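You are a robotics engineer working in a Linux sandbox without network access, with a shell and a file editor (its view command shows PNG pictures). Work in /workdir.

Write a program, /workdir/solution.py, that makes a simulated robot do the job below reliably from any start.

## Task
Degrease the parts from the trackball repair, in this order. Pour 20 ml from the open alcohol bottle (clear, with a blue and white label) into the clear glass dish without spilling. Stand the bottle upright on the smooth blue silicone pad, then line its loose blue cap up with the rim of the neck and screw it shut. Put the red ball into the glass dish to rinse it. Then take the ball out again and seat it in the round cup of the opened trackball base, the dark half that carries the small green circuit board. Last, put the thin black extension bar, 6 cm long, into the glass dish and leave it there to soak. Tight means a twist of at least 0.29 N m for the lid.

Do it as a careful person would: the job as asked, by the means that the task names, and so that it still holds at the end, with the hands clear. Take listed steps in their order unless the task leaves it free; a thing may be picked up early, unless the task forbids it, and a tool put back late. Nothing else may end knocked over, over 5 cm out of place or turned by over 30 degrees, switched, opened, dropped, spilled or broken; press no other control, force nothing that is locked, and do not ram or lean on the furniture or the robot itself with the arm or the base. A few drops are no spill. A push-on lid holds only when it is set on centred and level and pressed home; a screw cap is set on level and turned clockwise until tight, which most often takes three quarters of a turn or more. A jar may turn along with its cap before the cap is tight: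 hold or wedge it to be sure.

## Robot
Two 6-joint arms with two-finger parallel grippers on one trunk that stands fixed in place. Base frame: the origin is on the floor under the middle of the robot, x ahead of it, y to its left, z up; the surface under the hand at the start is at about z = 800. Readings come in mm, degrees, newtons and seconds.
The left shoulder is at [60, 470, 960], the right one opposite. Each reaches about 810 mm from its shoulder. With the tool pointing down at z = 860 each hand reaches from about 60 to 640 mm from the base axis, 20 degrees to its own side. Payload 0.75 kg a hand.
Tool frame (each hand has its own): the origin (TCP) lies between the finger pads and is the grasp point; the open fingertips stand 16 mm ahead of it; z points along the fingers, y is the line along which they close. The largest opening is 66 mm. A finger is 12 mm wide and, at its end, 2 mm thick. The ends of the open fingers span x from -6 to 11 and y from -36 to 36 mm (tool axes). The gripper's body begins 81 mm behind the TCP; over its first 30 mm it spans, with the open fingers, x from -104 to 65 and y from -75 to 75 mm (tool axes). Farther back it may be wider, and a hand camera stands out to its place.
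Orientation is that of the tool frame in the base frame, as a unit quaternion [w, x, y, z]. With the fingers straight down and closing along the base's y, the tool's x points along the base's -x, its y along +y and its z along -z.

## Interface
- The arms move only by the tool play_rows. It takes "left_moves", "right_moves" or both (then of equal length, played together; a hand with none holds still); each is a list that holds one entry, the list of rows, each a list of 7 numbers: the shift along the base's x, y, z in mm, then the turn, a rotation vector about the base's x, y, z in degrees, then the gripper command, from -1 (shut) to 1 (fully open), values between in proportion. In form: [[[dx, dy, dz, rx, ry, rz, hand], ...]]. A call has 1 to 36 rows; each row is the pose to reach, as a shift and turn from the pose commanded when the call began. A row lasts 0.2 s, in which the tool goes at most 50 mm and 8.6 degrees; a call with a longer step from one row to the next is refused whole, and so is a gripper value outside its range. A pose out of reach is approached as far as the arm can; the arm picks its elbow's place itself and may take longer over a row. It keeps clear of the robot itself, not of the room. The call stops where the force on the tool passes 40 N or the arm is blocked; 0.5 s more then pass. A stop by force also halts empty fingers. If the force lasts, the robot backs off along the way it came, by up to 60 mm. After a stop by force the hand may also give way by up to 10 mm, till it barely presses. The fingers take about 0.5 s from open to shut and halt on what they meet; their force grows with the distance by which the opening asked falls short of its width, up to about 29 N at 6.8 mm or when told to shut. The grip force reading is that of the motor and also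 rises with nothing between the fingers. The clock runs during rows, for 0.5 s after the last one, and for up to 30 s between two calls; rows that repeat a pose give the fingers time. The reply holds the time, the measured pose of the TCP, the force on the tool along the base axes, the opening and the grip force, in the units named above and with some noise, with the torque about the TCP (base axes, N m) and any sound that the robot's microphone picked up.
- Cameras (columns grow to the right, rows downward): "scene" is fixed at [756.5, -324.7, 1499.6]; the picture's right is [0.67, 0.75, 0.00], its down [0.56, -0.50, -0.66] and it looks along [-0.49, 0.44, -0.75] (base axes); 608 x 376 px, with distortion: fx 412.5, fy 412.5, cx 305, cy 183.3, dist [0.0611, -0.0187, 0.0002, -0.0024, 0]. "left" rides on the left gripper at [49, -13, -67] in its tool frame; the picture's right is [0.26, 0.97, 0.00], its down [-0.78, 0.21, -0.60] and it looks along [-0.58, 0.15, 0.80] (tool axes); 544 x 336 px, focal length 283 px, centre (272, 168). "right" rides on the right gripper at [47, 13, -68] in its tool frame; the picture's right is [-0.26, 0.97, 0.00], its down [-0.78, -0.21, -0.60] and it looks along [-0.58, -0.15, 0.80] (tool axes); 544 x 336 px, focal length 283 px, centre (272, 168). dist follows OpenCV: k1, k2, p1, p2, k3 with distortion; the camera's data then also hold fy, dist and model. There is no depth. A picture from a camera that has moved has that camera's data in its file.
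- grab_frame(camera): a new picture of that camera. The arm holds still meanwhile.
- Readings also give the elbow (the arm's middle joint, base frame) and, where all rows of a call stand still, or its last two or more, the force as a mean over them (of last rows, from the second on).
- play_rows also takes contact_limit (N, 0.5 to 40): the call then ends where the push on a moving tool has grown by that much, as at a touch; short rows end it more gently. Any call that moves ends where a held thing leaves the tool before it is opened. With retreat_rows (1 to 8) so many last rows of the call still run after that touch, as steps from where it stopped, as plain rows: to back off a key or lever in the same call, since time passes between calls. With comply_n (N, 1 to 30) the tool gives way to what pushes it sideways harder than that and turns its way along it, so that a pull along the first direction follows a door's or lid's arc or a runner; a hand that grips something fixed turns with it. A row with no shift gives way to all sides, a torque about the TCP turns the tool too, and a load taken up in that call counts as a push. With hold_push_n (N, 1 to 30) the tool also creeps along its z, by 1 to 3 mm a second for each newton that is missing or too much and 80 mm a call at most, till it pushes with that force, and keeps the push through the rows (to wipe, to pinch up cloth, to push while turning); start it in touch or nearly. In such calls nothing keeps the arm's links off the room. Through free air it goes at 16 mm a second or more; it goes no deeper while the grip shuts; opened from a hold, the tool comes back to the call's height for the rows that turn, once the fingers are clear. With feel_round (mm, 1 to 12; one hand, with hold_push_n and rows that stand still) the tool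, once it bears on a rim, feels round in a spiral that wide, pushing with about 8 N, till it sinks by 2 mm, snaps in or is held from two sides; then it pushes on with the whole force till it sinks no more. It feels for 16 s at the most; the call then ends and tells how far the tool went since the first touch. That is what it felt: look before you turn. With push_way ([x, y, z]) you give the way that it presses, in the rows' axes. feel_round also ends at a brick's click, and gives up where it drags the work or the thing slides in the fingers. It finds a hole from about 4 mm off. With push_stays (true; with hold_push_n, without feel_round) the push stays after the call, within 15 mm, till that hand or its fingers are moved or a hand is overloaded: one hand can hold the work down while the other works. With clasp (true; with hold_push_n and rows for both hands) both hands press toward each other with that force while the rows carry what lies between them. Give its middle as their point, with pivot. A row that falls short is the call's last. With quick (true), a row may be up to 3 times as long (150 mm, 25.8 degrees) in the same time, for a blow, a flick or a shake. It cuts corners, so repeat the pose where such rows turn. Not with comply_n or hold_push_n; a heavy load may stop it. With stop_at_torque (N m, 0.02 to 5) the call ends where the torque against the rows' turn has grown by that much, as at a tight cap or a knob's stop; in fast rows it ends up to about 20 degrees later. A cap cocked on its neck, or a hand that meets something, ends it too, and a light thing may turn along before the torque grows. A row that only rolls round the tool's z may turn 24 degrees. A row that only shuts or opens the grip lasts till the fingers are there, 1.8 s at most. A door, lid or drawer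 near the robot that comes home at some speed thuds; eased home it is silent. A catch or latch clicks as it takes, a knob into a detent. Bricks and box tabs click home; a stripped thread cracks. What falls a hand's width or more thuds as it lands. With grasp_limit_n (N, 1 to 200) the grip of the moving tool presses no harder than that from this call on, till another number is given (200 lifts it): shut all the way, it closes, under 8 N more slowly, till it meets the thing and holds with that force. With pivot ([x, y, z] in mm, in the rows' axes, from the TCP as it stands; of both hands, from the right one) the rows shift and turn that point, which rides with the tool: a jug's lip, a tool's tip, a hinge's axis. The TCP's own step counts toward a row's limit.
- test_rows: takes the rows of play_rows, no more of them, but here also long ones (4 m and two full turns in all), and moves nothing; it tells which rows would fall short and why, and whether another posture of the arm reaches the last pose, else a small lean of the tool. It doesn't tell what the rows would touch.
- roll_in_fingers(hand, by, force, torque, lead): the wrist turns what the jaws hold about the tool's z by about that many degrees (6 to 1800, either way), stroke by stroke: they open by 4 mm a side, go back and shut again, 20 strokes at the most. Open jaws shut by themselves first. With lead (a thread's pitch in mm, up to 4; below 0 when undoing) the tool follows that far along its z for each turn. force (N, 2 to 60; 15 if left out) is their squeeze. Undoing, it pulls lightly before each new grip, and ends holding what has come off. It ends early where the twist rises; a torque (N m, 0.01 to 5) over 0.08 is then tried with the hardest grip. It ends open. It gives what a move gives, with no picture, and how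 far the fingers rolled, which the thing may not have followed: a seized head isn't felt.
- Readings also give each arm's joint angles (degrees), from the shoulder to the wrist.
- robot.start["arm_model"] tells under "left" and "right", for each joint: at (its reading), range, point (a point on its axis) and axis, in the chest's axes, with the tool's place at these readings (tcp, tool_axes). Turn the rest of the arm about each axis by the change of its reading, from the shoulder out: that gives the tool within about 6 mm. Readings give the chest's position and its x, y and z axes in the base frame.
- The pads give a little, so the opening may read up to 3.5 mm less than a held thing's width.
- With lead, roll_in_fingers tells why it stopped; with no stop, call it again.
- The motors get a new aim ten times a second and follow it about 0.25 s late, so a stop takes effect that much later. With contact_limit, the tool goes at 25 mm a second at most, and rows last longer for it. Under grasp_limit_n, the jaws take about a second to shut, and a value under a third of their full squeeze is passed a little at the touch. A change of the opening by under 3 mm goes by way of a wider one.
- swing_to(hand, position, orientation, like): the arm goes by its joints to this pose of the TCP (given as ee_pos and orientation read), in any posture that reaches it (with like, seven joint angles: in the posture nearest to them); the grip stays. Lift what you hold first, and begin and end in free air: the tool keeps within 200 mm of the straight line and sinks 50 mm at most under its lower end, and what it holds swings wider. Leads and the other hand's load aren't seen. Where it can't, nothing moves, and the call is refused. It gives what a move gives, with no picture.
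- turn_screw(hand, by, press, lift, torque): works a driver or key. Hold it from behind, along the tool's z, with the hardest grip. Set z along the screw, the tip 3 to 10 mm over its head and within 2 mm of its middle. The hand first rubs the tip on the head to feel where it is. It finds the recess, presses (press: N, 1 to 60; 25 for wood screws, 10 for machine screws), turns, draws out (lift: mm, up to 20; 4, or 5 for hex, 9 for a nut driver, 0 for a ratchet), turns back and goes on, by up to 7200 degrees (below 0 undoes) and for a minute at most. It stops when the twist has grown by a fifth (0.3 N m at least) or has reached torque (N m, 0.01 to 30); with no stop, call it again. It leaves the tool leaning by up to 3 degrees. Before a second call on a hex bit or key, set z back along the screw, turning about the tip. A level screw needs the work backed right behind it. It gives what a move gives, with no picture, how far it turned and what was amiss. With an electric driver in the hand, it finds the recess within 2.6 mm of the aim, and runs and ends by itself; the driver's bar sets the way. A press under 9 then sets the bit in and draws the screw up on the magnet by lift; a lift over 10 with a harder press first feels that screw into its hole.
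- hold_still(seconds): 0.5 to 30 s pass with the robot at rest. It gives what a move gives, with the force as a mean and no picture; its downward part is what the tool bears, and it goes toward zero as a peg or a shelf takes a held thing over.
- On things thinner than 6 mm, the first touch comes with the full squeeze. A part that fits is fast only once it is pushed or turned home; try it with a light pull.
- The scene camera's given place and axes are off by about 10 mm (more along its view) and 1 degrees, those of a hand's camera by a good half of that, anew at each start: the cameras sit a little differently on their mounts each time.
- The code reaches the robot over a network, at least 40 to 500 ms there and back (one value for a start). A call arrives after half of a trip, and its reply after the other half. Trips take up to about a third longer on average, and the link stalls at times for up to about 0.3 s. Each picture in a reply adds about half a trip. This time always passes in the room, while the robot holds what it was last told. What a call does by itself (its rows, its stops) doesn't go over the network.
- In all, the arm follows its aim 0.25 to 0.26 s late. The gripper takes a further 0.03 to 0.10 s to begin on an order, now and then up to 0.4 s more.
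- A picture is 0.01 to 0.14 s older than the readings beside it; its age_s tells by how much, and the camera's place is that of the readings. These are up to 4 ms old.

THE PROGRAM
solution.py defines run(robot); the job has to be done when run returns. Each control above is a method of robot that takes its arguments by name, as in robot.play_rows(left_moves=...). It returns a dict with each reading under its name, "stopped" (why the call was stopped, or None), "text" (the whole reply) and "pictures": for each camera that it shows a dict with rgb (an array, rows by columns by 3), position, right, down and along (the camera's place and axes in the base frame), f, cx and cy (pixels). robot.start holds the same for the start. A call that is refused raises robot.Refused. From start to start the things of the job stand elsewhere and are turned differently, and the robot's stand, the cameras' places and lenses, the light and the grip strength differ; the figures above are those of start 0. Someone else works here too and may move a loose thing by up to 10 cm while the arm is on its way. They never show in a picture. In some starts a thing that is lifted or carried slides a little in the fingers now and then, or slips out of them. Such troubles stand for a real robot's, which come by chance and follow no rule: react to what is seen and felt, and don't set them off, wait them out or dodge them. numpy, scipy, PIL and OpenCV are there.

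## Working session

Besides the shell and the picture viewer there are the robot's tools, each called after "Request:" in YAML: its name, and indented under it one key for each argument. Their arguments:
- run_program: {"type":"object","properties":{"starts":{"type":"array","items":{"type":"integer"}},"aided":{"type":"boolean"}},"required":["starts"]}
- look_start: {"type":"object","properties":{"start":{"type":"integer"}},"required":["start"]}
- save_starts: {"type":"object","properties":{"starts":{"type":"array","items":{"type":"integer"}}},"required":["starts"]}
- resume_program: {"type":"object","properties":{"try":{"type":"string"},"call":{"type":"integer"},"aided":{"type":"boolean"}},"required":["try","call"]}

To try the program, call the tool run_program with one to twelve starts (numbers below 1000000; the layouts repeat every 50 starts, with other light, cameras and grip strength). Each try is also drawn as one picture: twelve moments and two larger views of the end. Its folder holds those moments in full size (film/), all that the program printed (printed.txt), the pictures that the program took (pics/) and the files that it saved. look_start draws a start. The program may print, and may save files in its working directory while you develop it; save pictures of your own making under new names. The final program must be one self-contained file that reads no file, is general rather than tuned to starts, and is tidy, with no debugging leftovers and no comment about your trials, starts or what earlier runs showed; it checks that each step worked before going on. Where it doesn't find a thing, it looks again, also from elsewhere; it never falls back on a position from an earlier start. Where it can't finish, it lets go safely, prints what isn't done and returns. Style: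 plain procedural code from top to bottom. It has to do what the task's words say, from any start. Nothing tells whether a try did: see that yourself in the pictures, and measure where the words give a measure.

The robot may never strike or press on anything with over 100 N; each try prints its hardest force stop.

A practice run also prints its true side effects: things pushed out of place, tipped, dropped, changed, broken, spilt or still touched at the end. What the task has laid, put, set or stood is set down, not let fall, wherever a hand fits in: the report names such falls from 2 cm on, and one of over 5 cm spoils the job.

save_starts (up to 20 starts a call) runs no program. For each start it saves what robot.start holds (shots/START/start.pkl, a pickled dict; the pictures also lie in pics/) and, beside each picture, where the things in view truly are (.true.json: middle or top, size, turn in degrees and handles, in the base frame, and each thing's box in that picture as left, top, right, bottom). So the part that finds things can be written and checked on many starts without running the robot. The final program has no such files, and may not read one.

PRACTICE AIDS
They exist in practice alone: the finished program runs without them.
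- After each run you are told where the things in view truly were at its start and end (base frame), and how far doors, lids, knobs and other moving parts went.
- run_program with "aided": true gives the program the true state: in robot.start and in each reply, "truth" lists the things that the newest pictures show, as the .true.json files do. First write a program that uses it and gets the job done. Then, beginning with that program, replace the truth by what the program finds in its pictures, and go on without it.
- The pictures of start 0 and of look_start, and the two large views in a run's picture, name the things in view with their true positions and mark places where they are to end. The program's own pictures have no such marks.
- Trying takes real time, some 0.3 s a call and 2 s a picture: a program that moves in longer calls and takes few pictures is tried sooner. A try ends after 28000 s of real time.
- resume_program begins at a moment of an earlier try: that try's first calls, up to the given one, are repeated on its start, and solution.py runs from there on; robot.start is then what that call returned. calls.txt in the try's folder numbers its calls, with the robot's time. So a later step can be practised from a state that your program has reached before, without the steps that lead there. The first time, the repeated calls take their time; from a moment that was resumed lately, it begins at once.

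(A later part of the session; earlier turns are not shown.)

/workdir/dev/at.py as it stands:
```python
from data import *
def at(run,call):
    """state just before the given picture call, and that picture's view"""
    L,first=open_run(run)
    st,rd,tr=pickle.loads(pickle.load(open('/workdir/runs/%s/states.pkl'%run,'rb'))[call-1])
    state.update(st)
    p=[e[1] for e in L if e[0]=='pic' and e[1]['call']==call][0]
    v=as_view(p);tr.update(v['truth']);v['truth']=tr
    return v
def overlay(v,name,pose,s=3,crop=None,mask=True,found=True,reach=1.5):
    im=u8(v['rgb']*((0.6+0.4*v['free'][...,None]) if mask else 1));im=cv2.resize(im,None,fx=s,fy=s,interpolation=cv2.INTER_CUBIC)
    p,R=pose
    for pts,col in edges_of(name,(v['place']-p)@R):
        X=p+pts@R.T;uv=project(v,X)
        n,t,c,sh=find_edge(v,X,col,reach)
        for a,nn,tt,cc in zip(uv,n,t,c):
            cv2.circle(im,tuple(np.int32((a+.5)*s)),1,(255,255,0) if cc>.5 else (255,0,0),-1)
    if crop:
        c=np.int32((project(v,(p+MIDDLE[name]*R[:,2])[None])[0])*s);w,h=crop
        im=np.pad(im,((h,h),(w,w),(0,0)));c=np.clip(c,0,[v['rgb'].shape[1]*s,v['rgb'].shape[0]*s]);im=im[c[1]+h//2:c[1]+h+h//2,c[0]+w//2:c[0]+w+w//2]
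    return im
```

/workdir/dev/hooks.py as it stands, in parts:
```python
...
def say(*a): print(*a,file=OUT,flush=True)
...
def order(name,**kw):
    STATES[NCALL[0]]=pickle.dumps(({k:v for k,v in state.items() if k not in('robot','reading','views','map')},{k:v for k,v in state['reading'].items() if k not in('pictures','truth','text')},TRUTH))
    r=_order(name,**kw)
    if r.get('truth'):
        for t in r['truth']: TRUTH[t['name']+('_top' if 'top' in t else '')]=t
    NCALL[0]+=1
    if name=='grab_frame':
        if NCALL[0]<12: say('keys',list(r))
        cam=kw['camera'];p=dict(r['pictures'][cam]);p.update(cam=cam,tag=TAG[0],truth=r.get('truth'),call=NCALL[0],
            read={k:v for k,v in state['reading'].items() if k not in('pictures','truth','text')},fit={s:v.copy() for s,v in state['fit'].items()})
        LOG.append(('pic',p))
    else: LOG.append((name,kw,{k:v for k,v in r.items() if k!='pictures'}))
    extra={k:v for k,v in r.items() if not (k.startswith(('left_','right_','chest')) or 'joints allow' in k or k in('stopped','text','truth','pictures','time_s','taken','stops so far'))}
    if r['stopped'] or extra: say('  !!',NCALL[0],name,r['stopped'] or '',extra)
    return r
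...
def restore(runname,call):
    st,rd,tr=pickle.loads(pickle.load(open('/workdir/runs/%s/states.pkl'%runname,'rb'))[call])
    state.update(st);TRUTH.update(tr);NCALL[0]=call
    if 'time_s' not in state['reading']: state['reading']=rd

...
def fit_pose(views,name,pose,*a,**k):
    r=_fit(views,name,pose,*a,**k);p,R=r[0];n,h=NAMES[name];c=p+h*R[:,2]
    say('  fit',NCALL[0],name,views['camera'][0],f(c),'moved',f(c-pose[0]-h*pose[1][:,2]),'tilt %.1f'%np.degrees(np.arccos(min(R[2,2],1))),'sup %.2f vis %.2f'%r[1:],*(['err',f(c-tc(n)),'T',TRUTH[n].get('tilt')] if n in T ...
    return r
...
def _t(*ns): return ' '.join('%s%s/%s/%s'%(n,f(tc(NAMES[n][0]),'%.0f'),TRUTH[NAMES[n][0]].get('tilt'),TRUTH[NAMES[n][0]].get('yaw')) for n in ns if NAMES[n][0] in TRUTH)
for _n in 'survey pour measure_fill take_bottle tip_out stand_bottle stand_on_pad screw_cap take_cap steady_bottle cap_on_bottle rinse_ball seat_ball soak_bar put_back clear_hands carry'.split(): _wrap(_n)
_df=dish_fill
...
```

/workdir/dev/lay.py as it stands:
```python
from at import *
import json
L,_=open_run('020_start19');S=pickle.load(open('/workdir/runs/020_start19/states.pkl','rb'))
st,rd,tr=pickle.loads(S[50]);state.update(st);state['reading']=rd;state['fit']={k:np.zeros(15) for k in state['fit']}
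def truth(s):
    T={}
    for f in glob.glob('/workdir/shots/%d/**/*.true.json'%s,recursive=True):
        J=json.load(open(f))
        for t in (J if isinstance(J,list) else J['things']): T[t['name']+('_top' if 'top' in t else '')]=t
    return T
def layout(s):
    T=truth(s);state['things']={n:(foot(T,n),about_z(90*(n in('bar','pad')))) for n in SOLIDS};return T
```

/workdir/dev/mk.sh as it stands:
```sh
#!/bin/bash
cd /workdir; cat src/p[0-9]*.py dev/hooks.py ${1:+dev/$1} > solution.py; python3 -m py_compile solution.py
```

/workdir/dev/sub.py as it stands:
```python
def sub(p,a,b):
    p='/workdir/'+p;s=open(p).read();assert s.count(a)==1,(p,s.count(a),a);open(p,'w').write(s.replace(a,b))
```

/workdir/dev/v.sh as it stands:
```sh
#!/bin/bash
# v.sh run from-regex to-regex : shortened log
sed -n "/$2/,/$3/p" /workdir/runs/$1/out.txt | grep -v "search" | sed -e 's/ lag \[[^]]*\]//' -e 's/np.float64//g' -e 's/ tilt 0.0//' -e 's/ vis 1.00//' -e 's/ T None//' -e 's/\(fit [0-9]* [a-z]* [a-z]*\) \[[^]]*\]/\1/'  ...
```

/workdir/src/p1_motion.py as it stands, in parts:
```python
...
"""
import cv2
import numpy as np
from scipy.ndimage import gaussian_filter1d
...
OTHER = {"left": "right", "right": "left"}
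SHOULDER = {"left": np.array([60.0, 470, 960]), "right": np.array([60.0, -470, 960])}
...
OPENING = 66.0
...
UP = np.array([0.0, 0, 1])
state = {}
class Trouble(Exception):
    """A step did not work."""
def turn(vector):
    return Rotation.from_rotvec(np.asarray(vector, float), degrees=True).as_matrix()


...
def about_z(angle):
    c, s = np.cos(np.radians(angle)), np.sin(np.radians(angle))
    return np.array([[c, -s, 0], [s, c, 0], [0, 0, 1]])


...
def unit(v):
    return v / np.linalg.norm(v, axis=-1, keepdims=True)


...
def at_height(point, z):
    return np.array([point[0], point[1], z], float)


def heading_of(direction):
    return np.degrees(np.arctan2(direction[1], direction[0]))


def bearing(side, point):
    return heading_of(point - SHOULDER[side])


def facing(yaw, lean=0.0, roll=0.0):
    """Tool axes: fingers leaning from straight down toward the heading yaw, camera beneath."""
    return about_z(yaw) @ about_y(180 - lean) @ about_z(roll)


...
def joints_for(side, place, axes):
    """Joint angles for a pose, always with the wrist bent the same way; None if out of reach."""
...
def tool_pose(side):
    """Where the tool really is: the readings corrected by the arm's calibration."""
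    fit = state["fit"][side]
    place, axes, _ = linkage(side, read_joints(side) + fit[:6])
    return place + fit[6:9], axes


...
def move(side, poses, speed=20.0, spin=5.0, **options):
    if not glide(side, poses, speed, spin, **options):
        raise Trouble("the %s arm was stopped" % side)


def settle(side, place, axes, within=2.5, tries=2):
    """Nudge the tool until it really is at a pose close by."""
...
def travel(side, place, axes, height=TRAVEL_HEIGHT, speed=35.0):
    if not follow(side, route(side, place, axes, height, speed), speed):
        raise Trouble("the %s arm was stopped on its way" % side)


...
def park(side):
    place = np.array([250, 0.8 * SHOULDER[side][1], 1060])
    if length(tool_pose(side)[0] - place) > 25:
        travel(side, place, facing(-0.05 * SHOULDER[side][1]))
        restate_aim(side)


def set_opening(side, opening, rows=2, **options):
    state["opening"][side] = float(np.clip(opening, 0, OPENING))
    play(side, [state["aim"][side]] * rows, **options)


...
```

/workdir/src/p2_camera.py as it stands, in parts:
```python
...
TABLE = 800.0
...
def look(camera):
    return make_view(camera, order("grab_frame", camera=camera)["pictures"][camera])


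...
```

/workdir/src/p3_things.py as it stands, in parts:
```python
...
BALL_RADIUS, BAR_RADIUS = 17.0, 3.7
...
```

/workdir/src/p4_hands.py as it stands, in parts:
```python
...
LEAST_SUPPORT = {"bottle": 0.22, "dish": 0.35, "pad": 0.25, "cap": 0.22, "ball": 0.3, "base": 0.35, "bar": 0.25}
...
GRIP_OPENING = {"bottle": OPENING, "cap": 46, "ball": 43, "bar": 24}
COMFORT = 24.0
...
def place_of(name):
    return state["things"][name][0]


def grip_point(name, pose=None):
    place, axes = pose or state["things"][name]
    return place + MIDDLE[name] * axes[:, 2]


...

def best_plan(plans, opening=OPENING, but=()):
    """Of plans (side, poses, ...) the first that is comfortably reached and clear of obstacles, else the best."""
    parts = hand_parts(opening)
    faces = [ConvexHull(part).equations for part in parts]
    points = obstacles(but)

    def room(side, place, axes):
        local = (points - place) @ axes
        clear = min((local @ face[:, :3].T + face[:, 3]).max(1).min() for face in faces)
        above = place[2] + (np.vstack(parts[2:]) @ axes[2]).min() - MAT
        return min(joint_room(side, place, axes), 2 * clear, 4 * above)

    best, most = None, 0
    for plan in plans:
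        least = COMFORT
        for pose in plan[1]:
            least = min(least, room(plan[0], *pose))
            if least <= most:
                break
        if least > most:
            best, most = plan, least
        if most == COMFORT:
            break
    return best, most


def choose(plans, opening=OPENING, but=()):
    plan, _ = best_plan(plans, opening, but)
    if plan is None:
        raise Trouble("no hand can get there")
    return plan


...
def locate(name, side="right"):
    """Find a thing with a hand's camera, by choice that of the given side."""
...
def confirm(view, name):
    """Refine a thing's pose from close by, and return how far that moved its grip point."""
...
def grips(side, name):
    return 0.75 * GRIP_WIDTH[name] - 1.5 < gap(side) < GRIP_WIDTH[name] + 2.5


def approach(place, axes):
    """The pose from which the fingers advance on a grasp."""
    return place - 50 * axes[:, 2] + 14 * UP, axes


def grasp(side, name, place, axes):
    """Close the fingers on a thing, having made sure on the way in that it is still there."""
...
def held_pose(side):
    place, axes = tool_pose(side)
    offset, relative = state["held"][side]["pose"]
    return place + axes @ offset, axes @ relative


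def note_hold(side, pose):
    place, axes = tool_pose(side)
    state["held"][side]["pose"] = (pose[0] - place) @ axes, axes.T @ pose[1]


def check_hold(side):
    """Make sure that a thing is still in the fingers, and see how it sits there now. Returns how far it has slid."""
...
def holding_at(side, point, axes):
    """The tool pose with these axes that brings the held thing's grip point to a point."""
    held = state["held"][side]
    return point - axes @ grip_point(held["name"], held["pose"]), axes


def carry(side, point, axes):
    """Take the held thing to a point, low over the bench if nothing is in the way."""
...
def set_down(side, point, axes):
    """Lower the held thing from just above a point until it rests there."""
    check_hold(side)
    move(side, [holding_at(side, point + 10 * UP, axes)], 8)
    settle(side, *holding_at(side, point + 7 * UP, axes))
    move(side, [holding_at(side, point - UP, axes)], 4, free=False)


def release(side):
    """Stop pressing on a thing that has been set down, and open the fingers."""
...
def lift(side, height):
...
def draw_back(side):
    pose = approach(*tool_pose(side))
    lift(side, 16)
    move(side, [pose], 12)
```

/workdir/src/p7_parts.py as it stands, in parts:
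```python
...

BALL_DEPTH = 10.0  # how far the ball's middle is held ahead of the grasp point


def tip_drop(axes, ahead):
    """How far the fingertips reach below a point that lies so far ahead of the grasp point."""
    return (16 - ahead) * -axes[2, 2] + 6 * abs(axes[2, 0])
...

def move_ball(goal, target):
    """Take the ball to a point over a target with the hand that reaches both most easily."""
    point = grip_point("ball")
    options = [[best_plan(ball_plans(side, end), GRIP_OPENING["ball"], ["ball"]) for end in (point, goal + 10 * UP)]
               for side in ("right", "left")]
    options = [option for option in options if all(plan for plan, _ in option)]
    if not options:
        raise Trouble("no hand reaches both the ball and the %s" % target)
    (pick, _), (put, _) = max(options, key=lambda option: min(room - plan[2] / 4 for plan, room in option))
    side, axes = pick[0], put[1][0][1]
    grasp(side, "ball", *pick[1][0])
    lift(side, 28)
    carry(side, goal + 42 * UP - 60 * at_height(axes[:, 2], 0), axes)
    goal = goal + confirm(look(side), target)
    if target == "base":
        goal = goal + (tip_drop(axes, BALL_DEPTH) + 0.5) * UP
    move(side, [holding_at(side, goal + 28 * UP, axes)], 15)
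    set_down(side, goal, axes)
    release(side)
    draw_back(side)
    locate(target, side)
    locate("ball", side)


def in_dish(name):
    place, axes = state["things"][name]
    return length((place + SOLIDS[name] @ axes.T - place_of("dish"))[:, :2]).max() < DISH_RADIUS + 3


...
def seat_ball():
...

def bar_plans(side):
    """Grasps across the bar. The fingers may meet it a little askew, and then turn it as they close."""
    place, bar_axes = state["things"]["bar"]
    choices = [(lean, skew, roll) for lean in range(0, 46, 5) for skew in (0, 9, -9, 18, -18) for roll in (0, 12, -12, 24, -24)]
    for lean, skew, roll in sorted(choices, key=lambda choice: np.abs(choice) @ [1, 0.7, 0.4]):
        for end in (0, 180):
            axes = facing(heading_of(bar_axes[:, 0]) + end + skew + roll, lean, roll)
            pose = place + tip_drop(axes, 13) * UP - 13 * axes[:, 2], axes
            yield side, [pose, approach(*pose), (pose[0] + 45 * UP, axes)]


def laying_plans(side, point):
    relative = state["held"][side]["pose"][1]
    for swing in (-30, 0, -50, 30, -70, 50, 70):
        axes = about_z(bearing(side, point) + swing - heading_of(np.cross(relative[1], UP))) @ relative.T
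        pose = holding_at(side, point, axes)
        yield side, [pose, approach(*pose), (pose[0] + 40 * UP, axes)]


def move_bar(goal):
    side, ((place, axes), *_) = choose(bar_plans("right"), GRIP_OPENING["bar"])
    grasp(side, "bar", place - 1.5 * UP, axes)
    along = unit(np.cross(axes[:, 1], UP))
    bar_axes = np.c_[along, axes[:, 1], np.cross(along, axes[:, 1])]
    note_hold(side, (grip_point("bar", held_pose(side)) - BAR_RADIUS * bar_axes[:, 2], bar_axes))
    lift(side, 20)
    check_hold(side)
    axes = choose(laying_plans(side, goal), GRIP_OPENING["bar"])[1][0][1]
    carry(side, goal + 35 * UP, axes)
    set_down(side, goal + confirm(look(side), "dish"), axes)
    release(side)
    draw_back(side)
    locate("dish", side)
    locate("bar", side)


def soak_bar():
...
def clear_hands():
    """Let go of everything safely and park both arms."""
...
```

```bash
cd /workdir/dev && cat > /tmp/ed.py <<'EOF'
import sys,re;sys.path.insert(0,'/workdir/dev')
from sub import sub
P='src/p7_parts.py'
s=open('/workdir/'+P).read()
a=s.index('def move_ball');b=s.index('def in_dish')
s=s[:a]+'''def handiest(name, *chores):
    """A plan for each chore, all for the hand that does them most easily; None if neither can do them all.

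    A chore gives a hand's plans, each with its awkwardness as the third entry.
    """
    options = [[best_plan(chore(side), GRIP_OPENING[name], [name]) for chore in chores] for side in ("right", "left")]
    options = [option for option in options if all(room > 3 for _, room in option)]
    if not options:
        return None
    return [plan for plan, _ in max(options, key=lambda option: min(room - plan[2] / 4 for plan, room in option))]


def hand_over(giver):
    """Pass the ball to the other hand, whose fingers close across those of the first."""
    taker, way = OTHER[giver], -np.sign(SHOULDER[giver][1])
    carry(giver, MEETING, facing(90 * way, 65))
    check_hold(giver)
    axes = facing(-90 * way, 65, 90 * way)
    ball = grip_point("ball", held_pose(giver)) - BALL_RADIUS * UP, np.eye(3)
    set_opening(taker, OPENING - 12)
    travel(taker, grip_point("ball", ball) - 75 * axes[:, 2], axes)
    for distance in (40, BALL_DEPTH):
        ball, support, _ = fit_pose(look(taker), "ball", ball, [3, 3, 3, 0, 0, 0])
        if support < LEAST_SUPPORT["ball"]:
            raise Trouble("the ball cannot be seen in the other hand")
        move(taker, [(grip_point("ball", ball) - distance * axes[:, 2], axes)], 6)
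    settle(taker, grip_point("ball", ball) - BALL_DEPTH * axes[:, 2], axes, 2)
    set_opening(taker, 0)
    if not grips(taker, "ball"):
        raise Trouble("the fingers missed the ball")
    state["held"][taker] = state["held"].pop(giver)
    note_hold(taker, ball)
    set_opening(giver, OPENING - 12)
    place, axes = tool_pose(giver)
    move(giver, [(place - 65 * axes[:, 2], axes)], 8)
    park(giver)


def move_ball(goal, target):
    """Take the ball to a point over a target, with one hand if one reaches both."""
    chores = [partial(ball_plans, point=point) for point in (grip_point("ball"), goal + 10 * UP)]
    plans = handiest("ball", *chores) or [plan for chore in chores for plan in handiest("ball", chore) or []]
    if len(plans) < 2:
        raise Trouble("the ball or the %s is out of reach" % target)
    (picker, (pick, *_), _), (side, ((_, axes), *_), _) = plans
    grasp(picker, "ball", *pick)
    lift(picker, 28)
    if picker != side:
        hand_over(picker)
    carry(side, goal + 42 * UP - 60 * at_height(axes[:, 2], 0), axes)
    goal = goal + confirm(look(side), target)
    if target == "base":
        goal = goal + (tip_drop(axes, BALL_DEPTH) + 0.5) * UP
    move(side, [holding_at(side, goal + 28 * UP, axes)], 15)
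    set_down(side, goal, axes)
    release(side)
    draw_back(side)
    locate(target, side)
    locate("ball", side)


'''+s[b:]
a=s.index('def bar_plans');b=s.index('    along = unit(np.cross(axes')
s=s[:a]+'''def bar_plans(side):
    """Grasps across the bar. The fingers may meet it a little askew, and then turn it as they close."""
    place, bar_axes = state["things"]["bar"]
    choices = [(lean + 0.7 * abs(skew) + 0.4 * abs(roll), lean, skew, roll)
               for lean in range(0, 46, 5) for skew in (0, 9, -9, 18, -18) for roll in (0, 12, -12, 24, -24)]
    for awkwardness, lean, skew, roll in sorted(choices):
        for end in (0, 180):
            axes = facing(heading_of(bar_axes[:, 0]) + end + skew + roll, lean, roll)
            pose = place + tip_drop(axes, 13) * UP - 13 * axes[:, 2], axes
            yield side, [pose, approach(*pose), (pose[0] + 45 * UP, axes)], awkwardness


def laying_plans(side, point):
    """Poses that lay the held bar level, or else with one end first, which stands the hand more upright."""
    relative = state["held"][side]["pose"][1]
    for pitch in (0, 7, 14, 21):
        for swing in (-30, 0, -50, 30, -70, 50, 70):
            axes = about_z(bearing(side, point) + swing - heading_of(np.cross(relative[1], UP))) @ relative.T
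            axes = turn(pitch * unit(np.cross(UP, axes[:, 2]) + 1e-6)) @ axes
            pose = holding_at(side, point + 0.5 * pitch * UP, axes)
            yield side, [pose, approach(*pose), (pose[0] + 40 * UP, axes)]


def move_bar(goal):
    plans = handiest("bar", bar_plans, partial(ball_plans, point=goal + 25 * UP))
    if plans is None:
        raise Trouble("no hand reaches both the bar and the dish")
    side, ((place, axes), *_), _ = plans[0]
    grasp(side, "bar", place - 1.5 * UP, axes)
'''+s[b:]
open('/workdir/'+P,'w').write(s)
sub(P,'''ahead of the grasp point


def tip_drop''','''ahead of the grasp point
MEETING = np.array([280, 0, TABLE + 75])  # where one hand passes the ball to the other


def tip_drop''')
sub('src/p1_motion.py','import cv2\n','from functools import partial\n\nimport cv2\n')
EOF
python3 /tmp/ed.py; grep -h -B0 "room .* choose move_bar" ../runs/02[012]*/out.txt | awk '{printf "%s ",$2}'
cat > t.py <<'EOF'
from lay import *
for s in (0,2,20,25,39):
    layout(s);p=place_of('pad');state['things']['bottle']=(p+[-10,-15,3],np.eye(3));goal=place_of('dish')+7.5*UP;t0=time.time()
    pl=handiest('bar',bar_plans,partial(ball_plans,point=goal+25*UP));R=pl[0][1][0][1];side=pl[0][0]
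    along=unit(np.cross(R[:,1],UP));B=np.c_[along,R[:,1],np.cross(along,R[:,1])]
    state['held'][side]={'name':'bar','pose':((place_of('bar')-pl[0][1][0][0]-2*UP)@R,R.T@B)}
    print(s,side,'lean %.0f'%np.degrees(np.arccos(-R[2,2])),pl[0][2],'%.1fs'%(time.time()-t0),[round(best_plan([q],24)[1]) for q in laying_plans(side,goal)]);state['held']={}
for way,g in ((1,'right'),(-1,'left')):
  a=facing(90*way,65);b=facing(-90*way,65,90*way);print(g,joints_for(g,MEETING,a),joints_for(OTHER[g],MEETING,b),b[:,0],best_plan([(g,[(MEETING,a)])])[1],best_plan([(OTHER[g],[(MEETING-d*b[:,2],b) for d in(10,75)])])[1])
EOF
python3 t.py
```

```text
10.5  12.4  17.4  14.3  6.7  11.1  16.7  22.3  1.2  13.2  7.8  2.5  4.9  5.4  12.3  23.9  0.0  0.0  0.8  16.7  7.7 0 right lean 30 39.6 0.3s [8, 4, 8, 8, 8, 8, 8, 16, 16, 16, 16, 16, 16, 16, 24, 24, 24, 24, 24, 24, 24, 24, 24, 24, 24, 24, 24, 24]
2 right lean 20 29.6 0.3s [12, 5, 12, 12, 12, 12, 12, 21, 21, 21, 21, 21, 21, 21, 24, 24, 24, 24, 24, 24, 24, 24, 24, 24, 24, 24, 24, 24]
20 right lean 40 57.400000000000006 0.3s [1, 0, 1, 1, 1, 1, 1, 11, 0, 11, 11, 11, 11, 11, 19, 0, 19, 19, 19, 19, 19, 24, 23, 24, 24, 24, 24, 24]
25 right lean 20 29.6 0.3s [14, 11, 14, 14, 14, 14, 14, 23, 23, 23, 23, 23, 23, 23, 24, 24, 24, 24, 24, 24, 24, 24, 24, 24, 24, 24, 24, 24]
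39 right lean 40 57.400000000000006 0.4s [2, 0, 2, 2, 2, 2, 2, 10, 3, 10, 10, 10, 10, 10, 20, 20, 20, 20, 20, 20, 20, 24, 24, 24, 24, 24, 24, 24]
right [  52.72   26.44  117.56  121.4    40.02 -146.39] [ -52.72   26.44  117.56 -121.4    40.02 -123.61] [ 1.  0. -0.] 24.0 24.0
left [ -52.72   26.44  117.56 -121.4    40.02  146.39] [ 52.72  26.44 117.56 121.4   40.02 123.61] [ 1. -0. -0.] 24.0 24.0
```

```bash
cd /workdir/dev && cat > /tmp/ed.py <<'EOF'
import sys,re;sys.path.insert(0,'/workdir/dev')
from sub import sub
P='src/p4_hands.py'
sub(P,'''def best_plan(plans, opening=OPENING, but=()):
    """Of plans (side, poses, ...) the first that is comfortably reached and clear of obstacles, else the best."""''','''def best_plan(plans, opening=OPENING, but=(), enough=COMFORT):
    """Of plans (side, poses, ...) the first with enough room in the joints and round the hand, else the best."""''')
sub(P,'least = COMFORT','least = enough')
sub(P,'most == COMFORT','most == enough')
sub(P,'''def choose(plans, opening=OPENING, but=()):
    plan, _ = best_plan(plans, opening, but)''','''def choose(plans, opening=OPENING, but=(), enough=COMFORT):
    plan, _ = best_plan(plans, opening, but, enough)''')
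sub('src/p7_parts.py','''axes = choose(laying_plans(side, goal), GRIP_OPENING["bar"])[1][0][1]''','''_, ((_, axes), *_), goal = choose(laying_plans(side, goal), GRIP_OPENING["bar"], enough=7)''')
sub('src/p7_parts.py','''(pose[0] + 40 * UP, axes)]''','''(pose[0] + 40 * UP, axes)], point + 0.5 * pitch * UP''')
sub('dev/hooks.py',"        if NCALL[0]<12: say('keys',list(r))\n","")
sub('dev/hooks.py'," clear_hands carry'"," clear_hands carry hand_over'")
EOF
python3 /tmp/ed.py; cat e9.py; cat > e10.py <<'EOF'
_h=handiest
def handiest(name,*ch):
    return None if name=='ball' and len(ch)>1 else _h(name,*ch)
def exp(robot):
    restore('022_start20',365)
    seat_ball();soak_bar();clear_hands()
EOF
./mk.sh e10.py
```

```text
def inspect(tag):
    locate('bottle');b=place_of('bottle');az=TRUTH['alcohol bottle']['yaw']+90;t=b+[0,0,50]
    def plans():
        for off in (0,15,-15,30,-30,45,-45,60,-60):
            for side in SIDES: yield side,[aiming(side,t,facing(az+180+off,54-d),150) for d in (40,28,16)]
    plan,m=best_plan(plans())
    if not plan: return say('NO INSPECT')
    side,P=plan;park(OTHER[side]);travel(side,*P[0]);snap(side,tag)
    for p in P[1:]: move(side,[p]);snap(side,tag)
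    move(side,[P[0]])
def dishpics(tag):
    d=at_height(place_of('dish'),806)
    plan,m=best_plan(('right',[aiming('right',d,facing(bearing('right',d)+sw,54-dn),170) for dn in (45,30,20)]) for sw in (-35,-50,35,-65,50))
    if not plan: return say('NO DISH')
    side,P=plan;park('left');travel(side,*P[0]);snap(side,tag)
    for p in P[1:]: move(side,[p]);snap(side,tag)
    move(side,[P[0]])
def pour(final,wait):
    locate('dish');d=place_of('dish');take_bottle();tell('alcohol bottle')
    _,path,mouth,heading=choose(pour_plans(d),but=['bottle'])
    move('right',path[:-1],15,4)
    t=at_height(mouth-35*about_z(heading)[:,0],848)
    _,(o,)=choose(('left',[aiming('left',t,facing(heading-90,54-dn),dist)]) for dist in (215,240,270) for dn in (24,16))
    travel('left',*o);TAG[0]='tip';check_hold('right',['left']);say(bottle_now());tell('alcohol bottle')
    move('right',[tipping(mouth,heading,th) for th in np.arange(66,final+.1,.5)],5,.6,rest=3);TAG[0]='pour%d'%final;check_hold('right',['left']);say('POUR',final,wait,bottle_now());tell('alcohol bottle')
    for k in range(wait//5):
        order('hold_still',seconds=4);snap('left','wait%d'%final)
    move('right',[tipping(mouth,heading,60)],10,3);snap('left','after%d'%final);tell('alcohol bottle');park('left')
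    stand_bottle(at_height(place_of('pad'),MAT));tell('alcohol bottle')
def exp(robot):
    TAG[0]='survey';survey();TAG[0]=''
    inspect('level0');dishpics('dish0')
    k=int(tc('alcohol bottle')[0])%2
    for final,wait in [((79,25),(81,25),(83,25)),((82,5),(82,30),(85,20))][k]:
        pour(final,wait);inspect('level%d_%d'%(final,wait));dishpics('dish%d_%d'%(final,wait))
```

Request:
resume_program:
  try: "022_start20"
  call: 365
  aided: true

```text
start 20: the program ran to its end; ended at 817 s after 95 calls; force stops 0; side effects: none; picture: runs/023_start20/film.png
truly, at the start (base frame, mm): alcohol bottle middle [324.0, 168.0, 854.0], turned 163.0 degrees; glass dish middle [388.0, -176.0, 811.0], turned -90.0 degrees; blue silicone pad top [420.0, 200.0, 803.0], turned -90.0 degrees; red trackball ball middle [500.0, -140.0, 824.0], turned -90.0 degrees; trackball's ball cup top [591.0, 95.0, 807.0], turned -90.0 degrees; black extension bar middle [558.0, 0.0, 807.0], turned -90.0 degrees; small white dish middle [500.0, -140.0, 810.0], turned -90.0 degrees; battery test button middle [512.0, -200.0, 819.0], slid to -0.0 (shut 0.0, open 2.0); blue silicone pad middle [420.0, 200.0, 801.0], turned -90.0 degrees; battery tester contact middle [548.0, -200.0, 828.0], slid to -0.0 (shut 0.0, open 3.0); battery tester middle [550.0, -200.0, 816.0], turned -90.0 degrees; lid middle [460.0, 70.0, 808.0], turned -90.0 degrees; cooling fan rotor middle [560.0, -340.0, 810.0], turned to -0.0 degrees (shut 0.0, open 360.0); small cooling fan middle [560.0, -340.0, 809.0], turned -90.0 degrees; grey and purple screwdriver middle [645.0, -34.0, 814.0], turned 97.0 degrees; steel screw dish middle [665.0, -235.0, 809.0], turned -90.0 degrees
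truly, at the end (base frame, mm): alcohol bottle middle [403.0, 181.0, 857.0], turned 148.0 degrees; glass dish middle [388.0, -176.0, 811.0], turned -90.0 degrees; blue silicone pad top [420.0, 200.0, 803.0], turned -90.0 degrees; red trackball ball middle [590.0, 95.0, 824.0], turned 86.0 degrees; trackball's ball cup top [590.0, 95.0, 807.0], turned -89.0 degrees; black extension bar middle [384.0, -178.0, 808.0], turned -78.0 degrees; lid middle [403.0, 181.0, 907.0], turned 11.0 degrees; blue silicone pad middle [420.0, 200.0, 801.0], turned -90.0 degrees; charge button middle [540.0, -500.0, 825.0], slid to -0.0 (shut 0.0, open 2.0); battery test button middle [512.0, -200.0, 819.0], slid to -0.0 (shut 0.0, open 2.0); cooling fan rotor middle [560.0, -340.0, 810.0], turned to -0.0 degrees (shut 0.0, open 360.0); small cooling fan middle [560.0, -340.0, 809.0], turned -90.0 degrees; left charger contact middle [568.0, -466.0, 834.0], slid to -0.0 (shut 0.0, open 3.0); right charger contact middle [568.0, -494.0, 834.0], slid to -0.0 (shut 0.0, open 3.0); battery tester contact middle [548.0, -200.0, 828.0], slid to -0.0 (shut 0.0, open 3.0); battery charger middle [570.0, -480.0, 819.0], turned -90.0 degrees
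truly, parts that move: battery test button slides from 0 (shut) to 2 (open) mm: -0 at the start, -0 to -0 on the way, -0 at the end; battery tester contact slides from 0 (shut) to 3 (open) mm: -0 at the start, -0 to -0 on the way, -0 at the end; cooling fan rotor turns from 0 (shut) to 360 (open) degrees: -0 at the start, -0 to -0 on the way, -0 at the end; charge button slides from 0 (shut) to 2 (open) mm: -0 at the start, -0 to -0 on the way, -0 at the end; left charger contact slides from 0 (shut) to 3 (open) mm: -0 at the start, -0 to -0 on the way, -0 at the end; right charger contact slides from 0 (shut) to 3 (open) mm: -0 at the start, -0 to -0 on the way, -0 at the end; scroll wheel turns from 0 (shut) to 360 (open) degrees: 0 at the start, 0 to 0 on the way, 0 at the end; crocodile clip jaw turns from 0 (shut) to 24 (open) degrees: -0 at the start, -0 to -0 on the way, -0 at the end
```

```bash
cd /workdir/dev && ./v.sh 023_start20 'seat_ball' zzz 170 | grep -v room
```

```text
> 365 608.8 seat_ball
  fit 368 base r moved [0.4 -0.4 -0.2] sup 0.48 err [-4.6 -3.4 -0.2]
  fit 371 ball r moved [2.1 -2.2 0.0] sup 0.97 err [-1.8 -1.7 1.0] T 1
> grasp right ball lean 0 swing -70
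  fit 374 ball r moved [-0.5 -0.0 -0.2] sup 0.98 err [-2.3 -1.7 0.8] T 1
  fit 376 ball r moved [-0.1 0.4 -0.2] sup 0.98 err [-2.4 -1.3 0.6] T 1
  @ 378  right [384.7 -178.3 830.8] err [-0.5 -0.6 -1.2] [-0.5 -0.1 -0.2] q [42 27 97 0 56 71] F [0.5 -1.3 7.0] M [-0.17 0.35 -0.03] gap 32.2
    ball[386 -177 821]/2/-85.0
> 379 635.7 hand_over right
> 379 635.7 carry right
  fit 382 ball r moved [-0.1 0.7 -0.6] tilt 63.7 sup 0.91 vis 0.53 err [-1.3 -1.2 1.8] T 65
  fit 386 ball l moved [-0.1 0.3 -1.0] sup 0.94 vis 0.28 err [-0.4 0.1 3.7] T 64
  fit 388 ball l moved [0.3 -0.2 0.0] sup 0.94 vis 0.27 err [-0.1 -0.1 3.7] T 64
> 394 678.3 carry left
  fit 398 base l moved [1.8 1.0 0.3] sup 0.45 err [-2.8 -2.4 0.2]
  fit 400 ball l moved [-0.3 -3.7 -1.2] tilt 75.9 sup 0.64 vis 0.69 err [-1.4 -2.2 -0.8] T 110
  @ 402  left [587.2 103.0 840.6] q [-26 48 74 -68 37 98] F [-18.4 8.3 6.3] M [-0.01 0.00 0.07] gap 32.2
< release ball[593 94 836]/110/86.0 -> ball[591 95 824]/107/85.0
  fit 412 base l moved [0.8 -0.6 -0.1] sup 0.53 err [-1.1 -5.0 -0.1]
  fit 415 ball l moved [1.9 1.2 -0.0] sup 0.42 err [0.9 -7.7 -2.0] T 107
> 415 723.5 soak_bar
  fit 421 dish r moved [-0.2 0.2 -0.2] sup 0.97 err [-1.8 -1.5 -0.2] T 0
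  fit 427 bar r moved [-0.6 0.1 -0.1] sup 0.73 err [-1.6 -1.9 -0.4] T 90
> grasp right bar lean 40 swing -38
  fit 430 bar r moved [0.3 0.2 -0.3] sup 0.86 err [-1.3 -1.7 -0.7] T 90
  fit 432 bar r moved [3.4 -0.1 0.1] sup 0.87 vis 0.94 err [2.2 -1.8 -0.6] T 90
  @ 436  right [554.5 -4.2 821.3] err [5.7 1.1 4.1] [0.3 -0.6 -0.2] q [48 55 56 -28 34 68] F [5.2 7.7 6.8] M [-0.23 0.22 -0.23] gap 6.3
    bar[558 2 807]/90/-86.0
  fit 438 bar r moved [1.6 0.8 1.1] tilt 15.4 sup 0.68 vis 0.34 err [3.5 -1.0 1.4] T 89
> 438 777.4 carry right
  fit 440 dish r moved [-0.1 -0.2 -0.0] sup 0.82 vis 0.53 err [-1.9 -1.8 -0.2] T 0
  fit 441 bar r moved [-0.7 -0.3 1.0] tilt 6.6 sup 0.68 vis 0.34 err [3.0 0.9 2.2] T 96
  @ 444  right [381.9 -179.7 826.4] q [51 19 121 -55 24 89] F [1.7 0.7 6.9] M [-0.02 -0.03 -0.15] gap 6.3
< release bar[384 -179 811]/95/-76.0 -> bar[384 -178 808]/90/-78.0
  fit 451 dish r moved [-0.1 0.2 -0.2] sup 0.96 err [-2.1 -1.5 -0.2] T 0
  fit 454 bar r moved [2.2 0.5 0.1] sup 0.64 err [2.5 -1.4 -1.2] T 90
> 454 805.0 clear_hands
```

View /workdir/runs/023_start20/film.png

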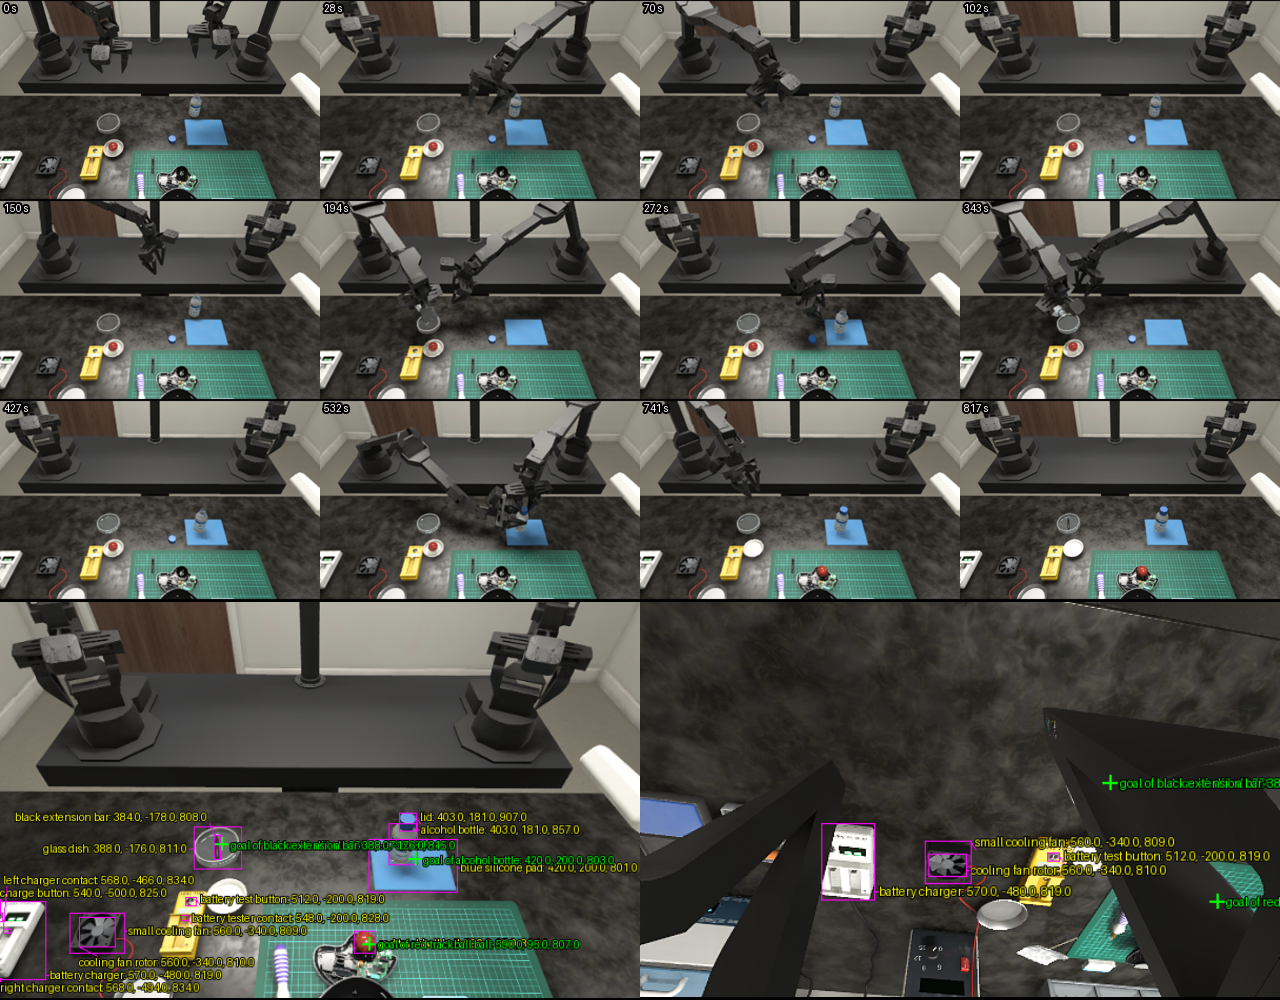

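```bash
cd /workdir/dev && python3 -c "
from sub import sub
sub('src/p7_parts.py','CUP_FLOOR * UP) < 9','CUP_FLOOR * UP) < 11')" && ./mk.sh
```

```text
(no output)
```

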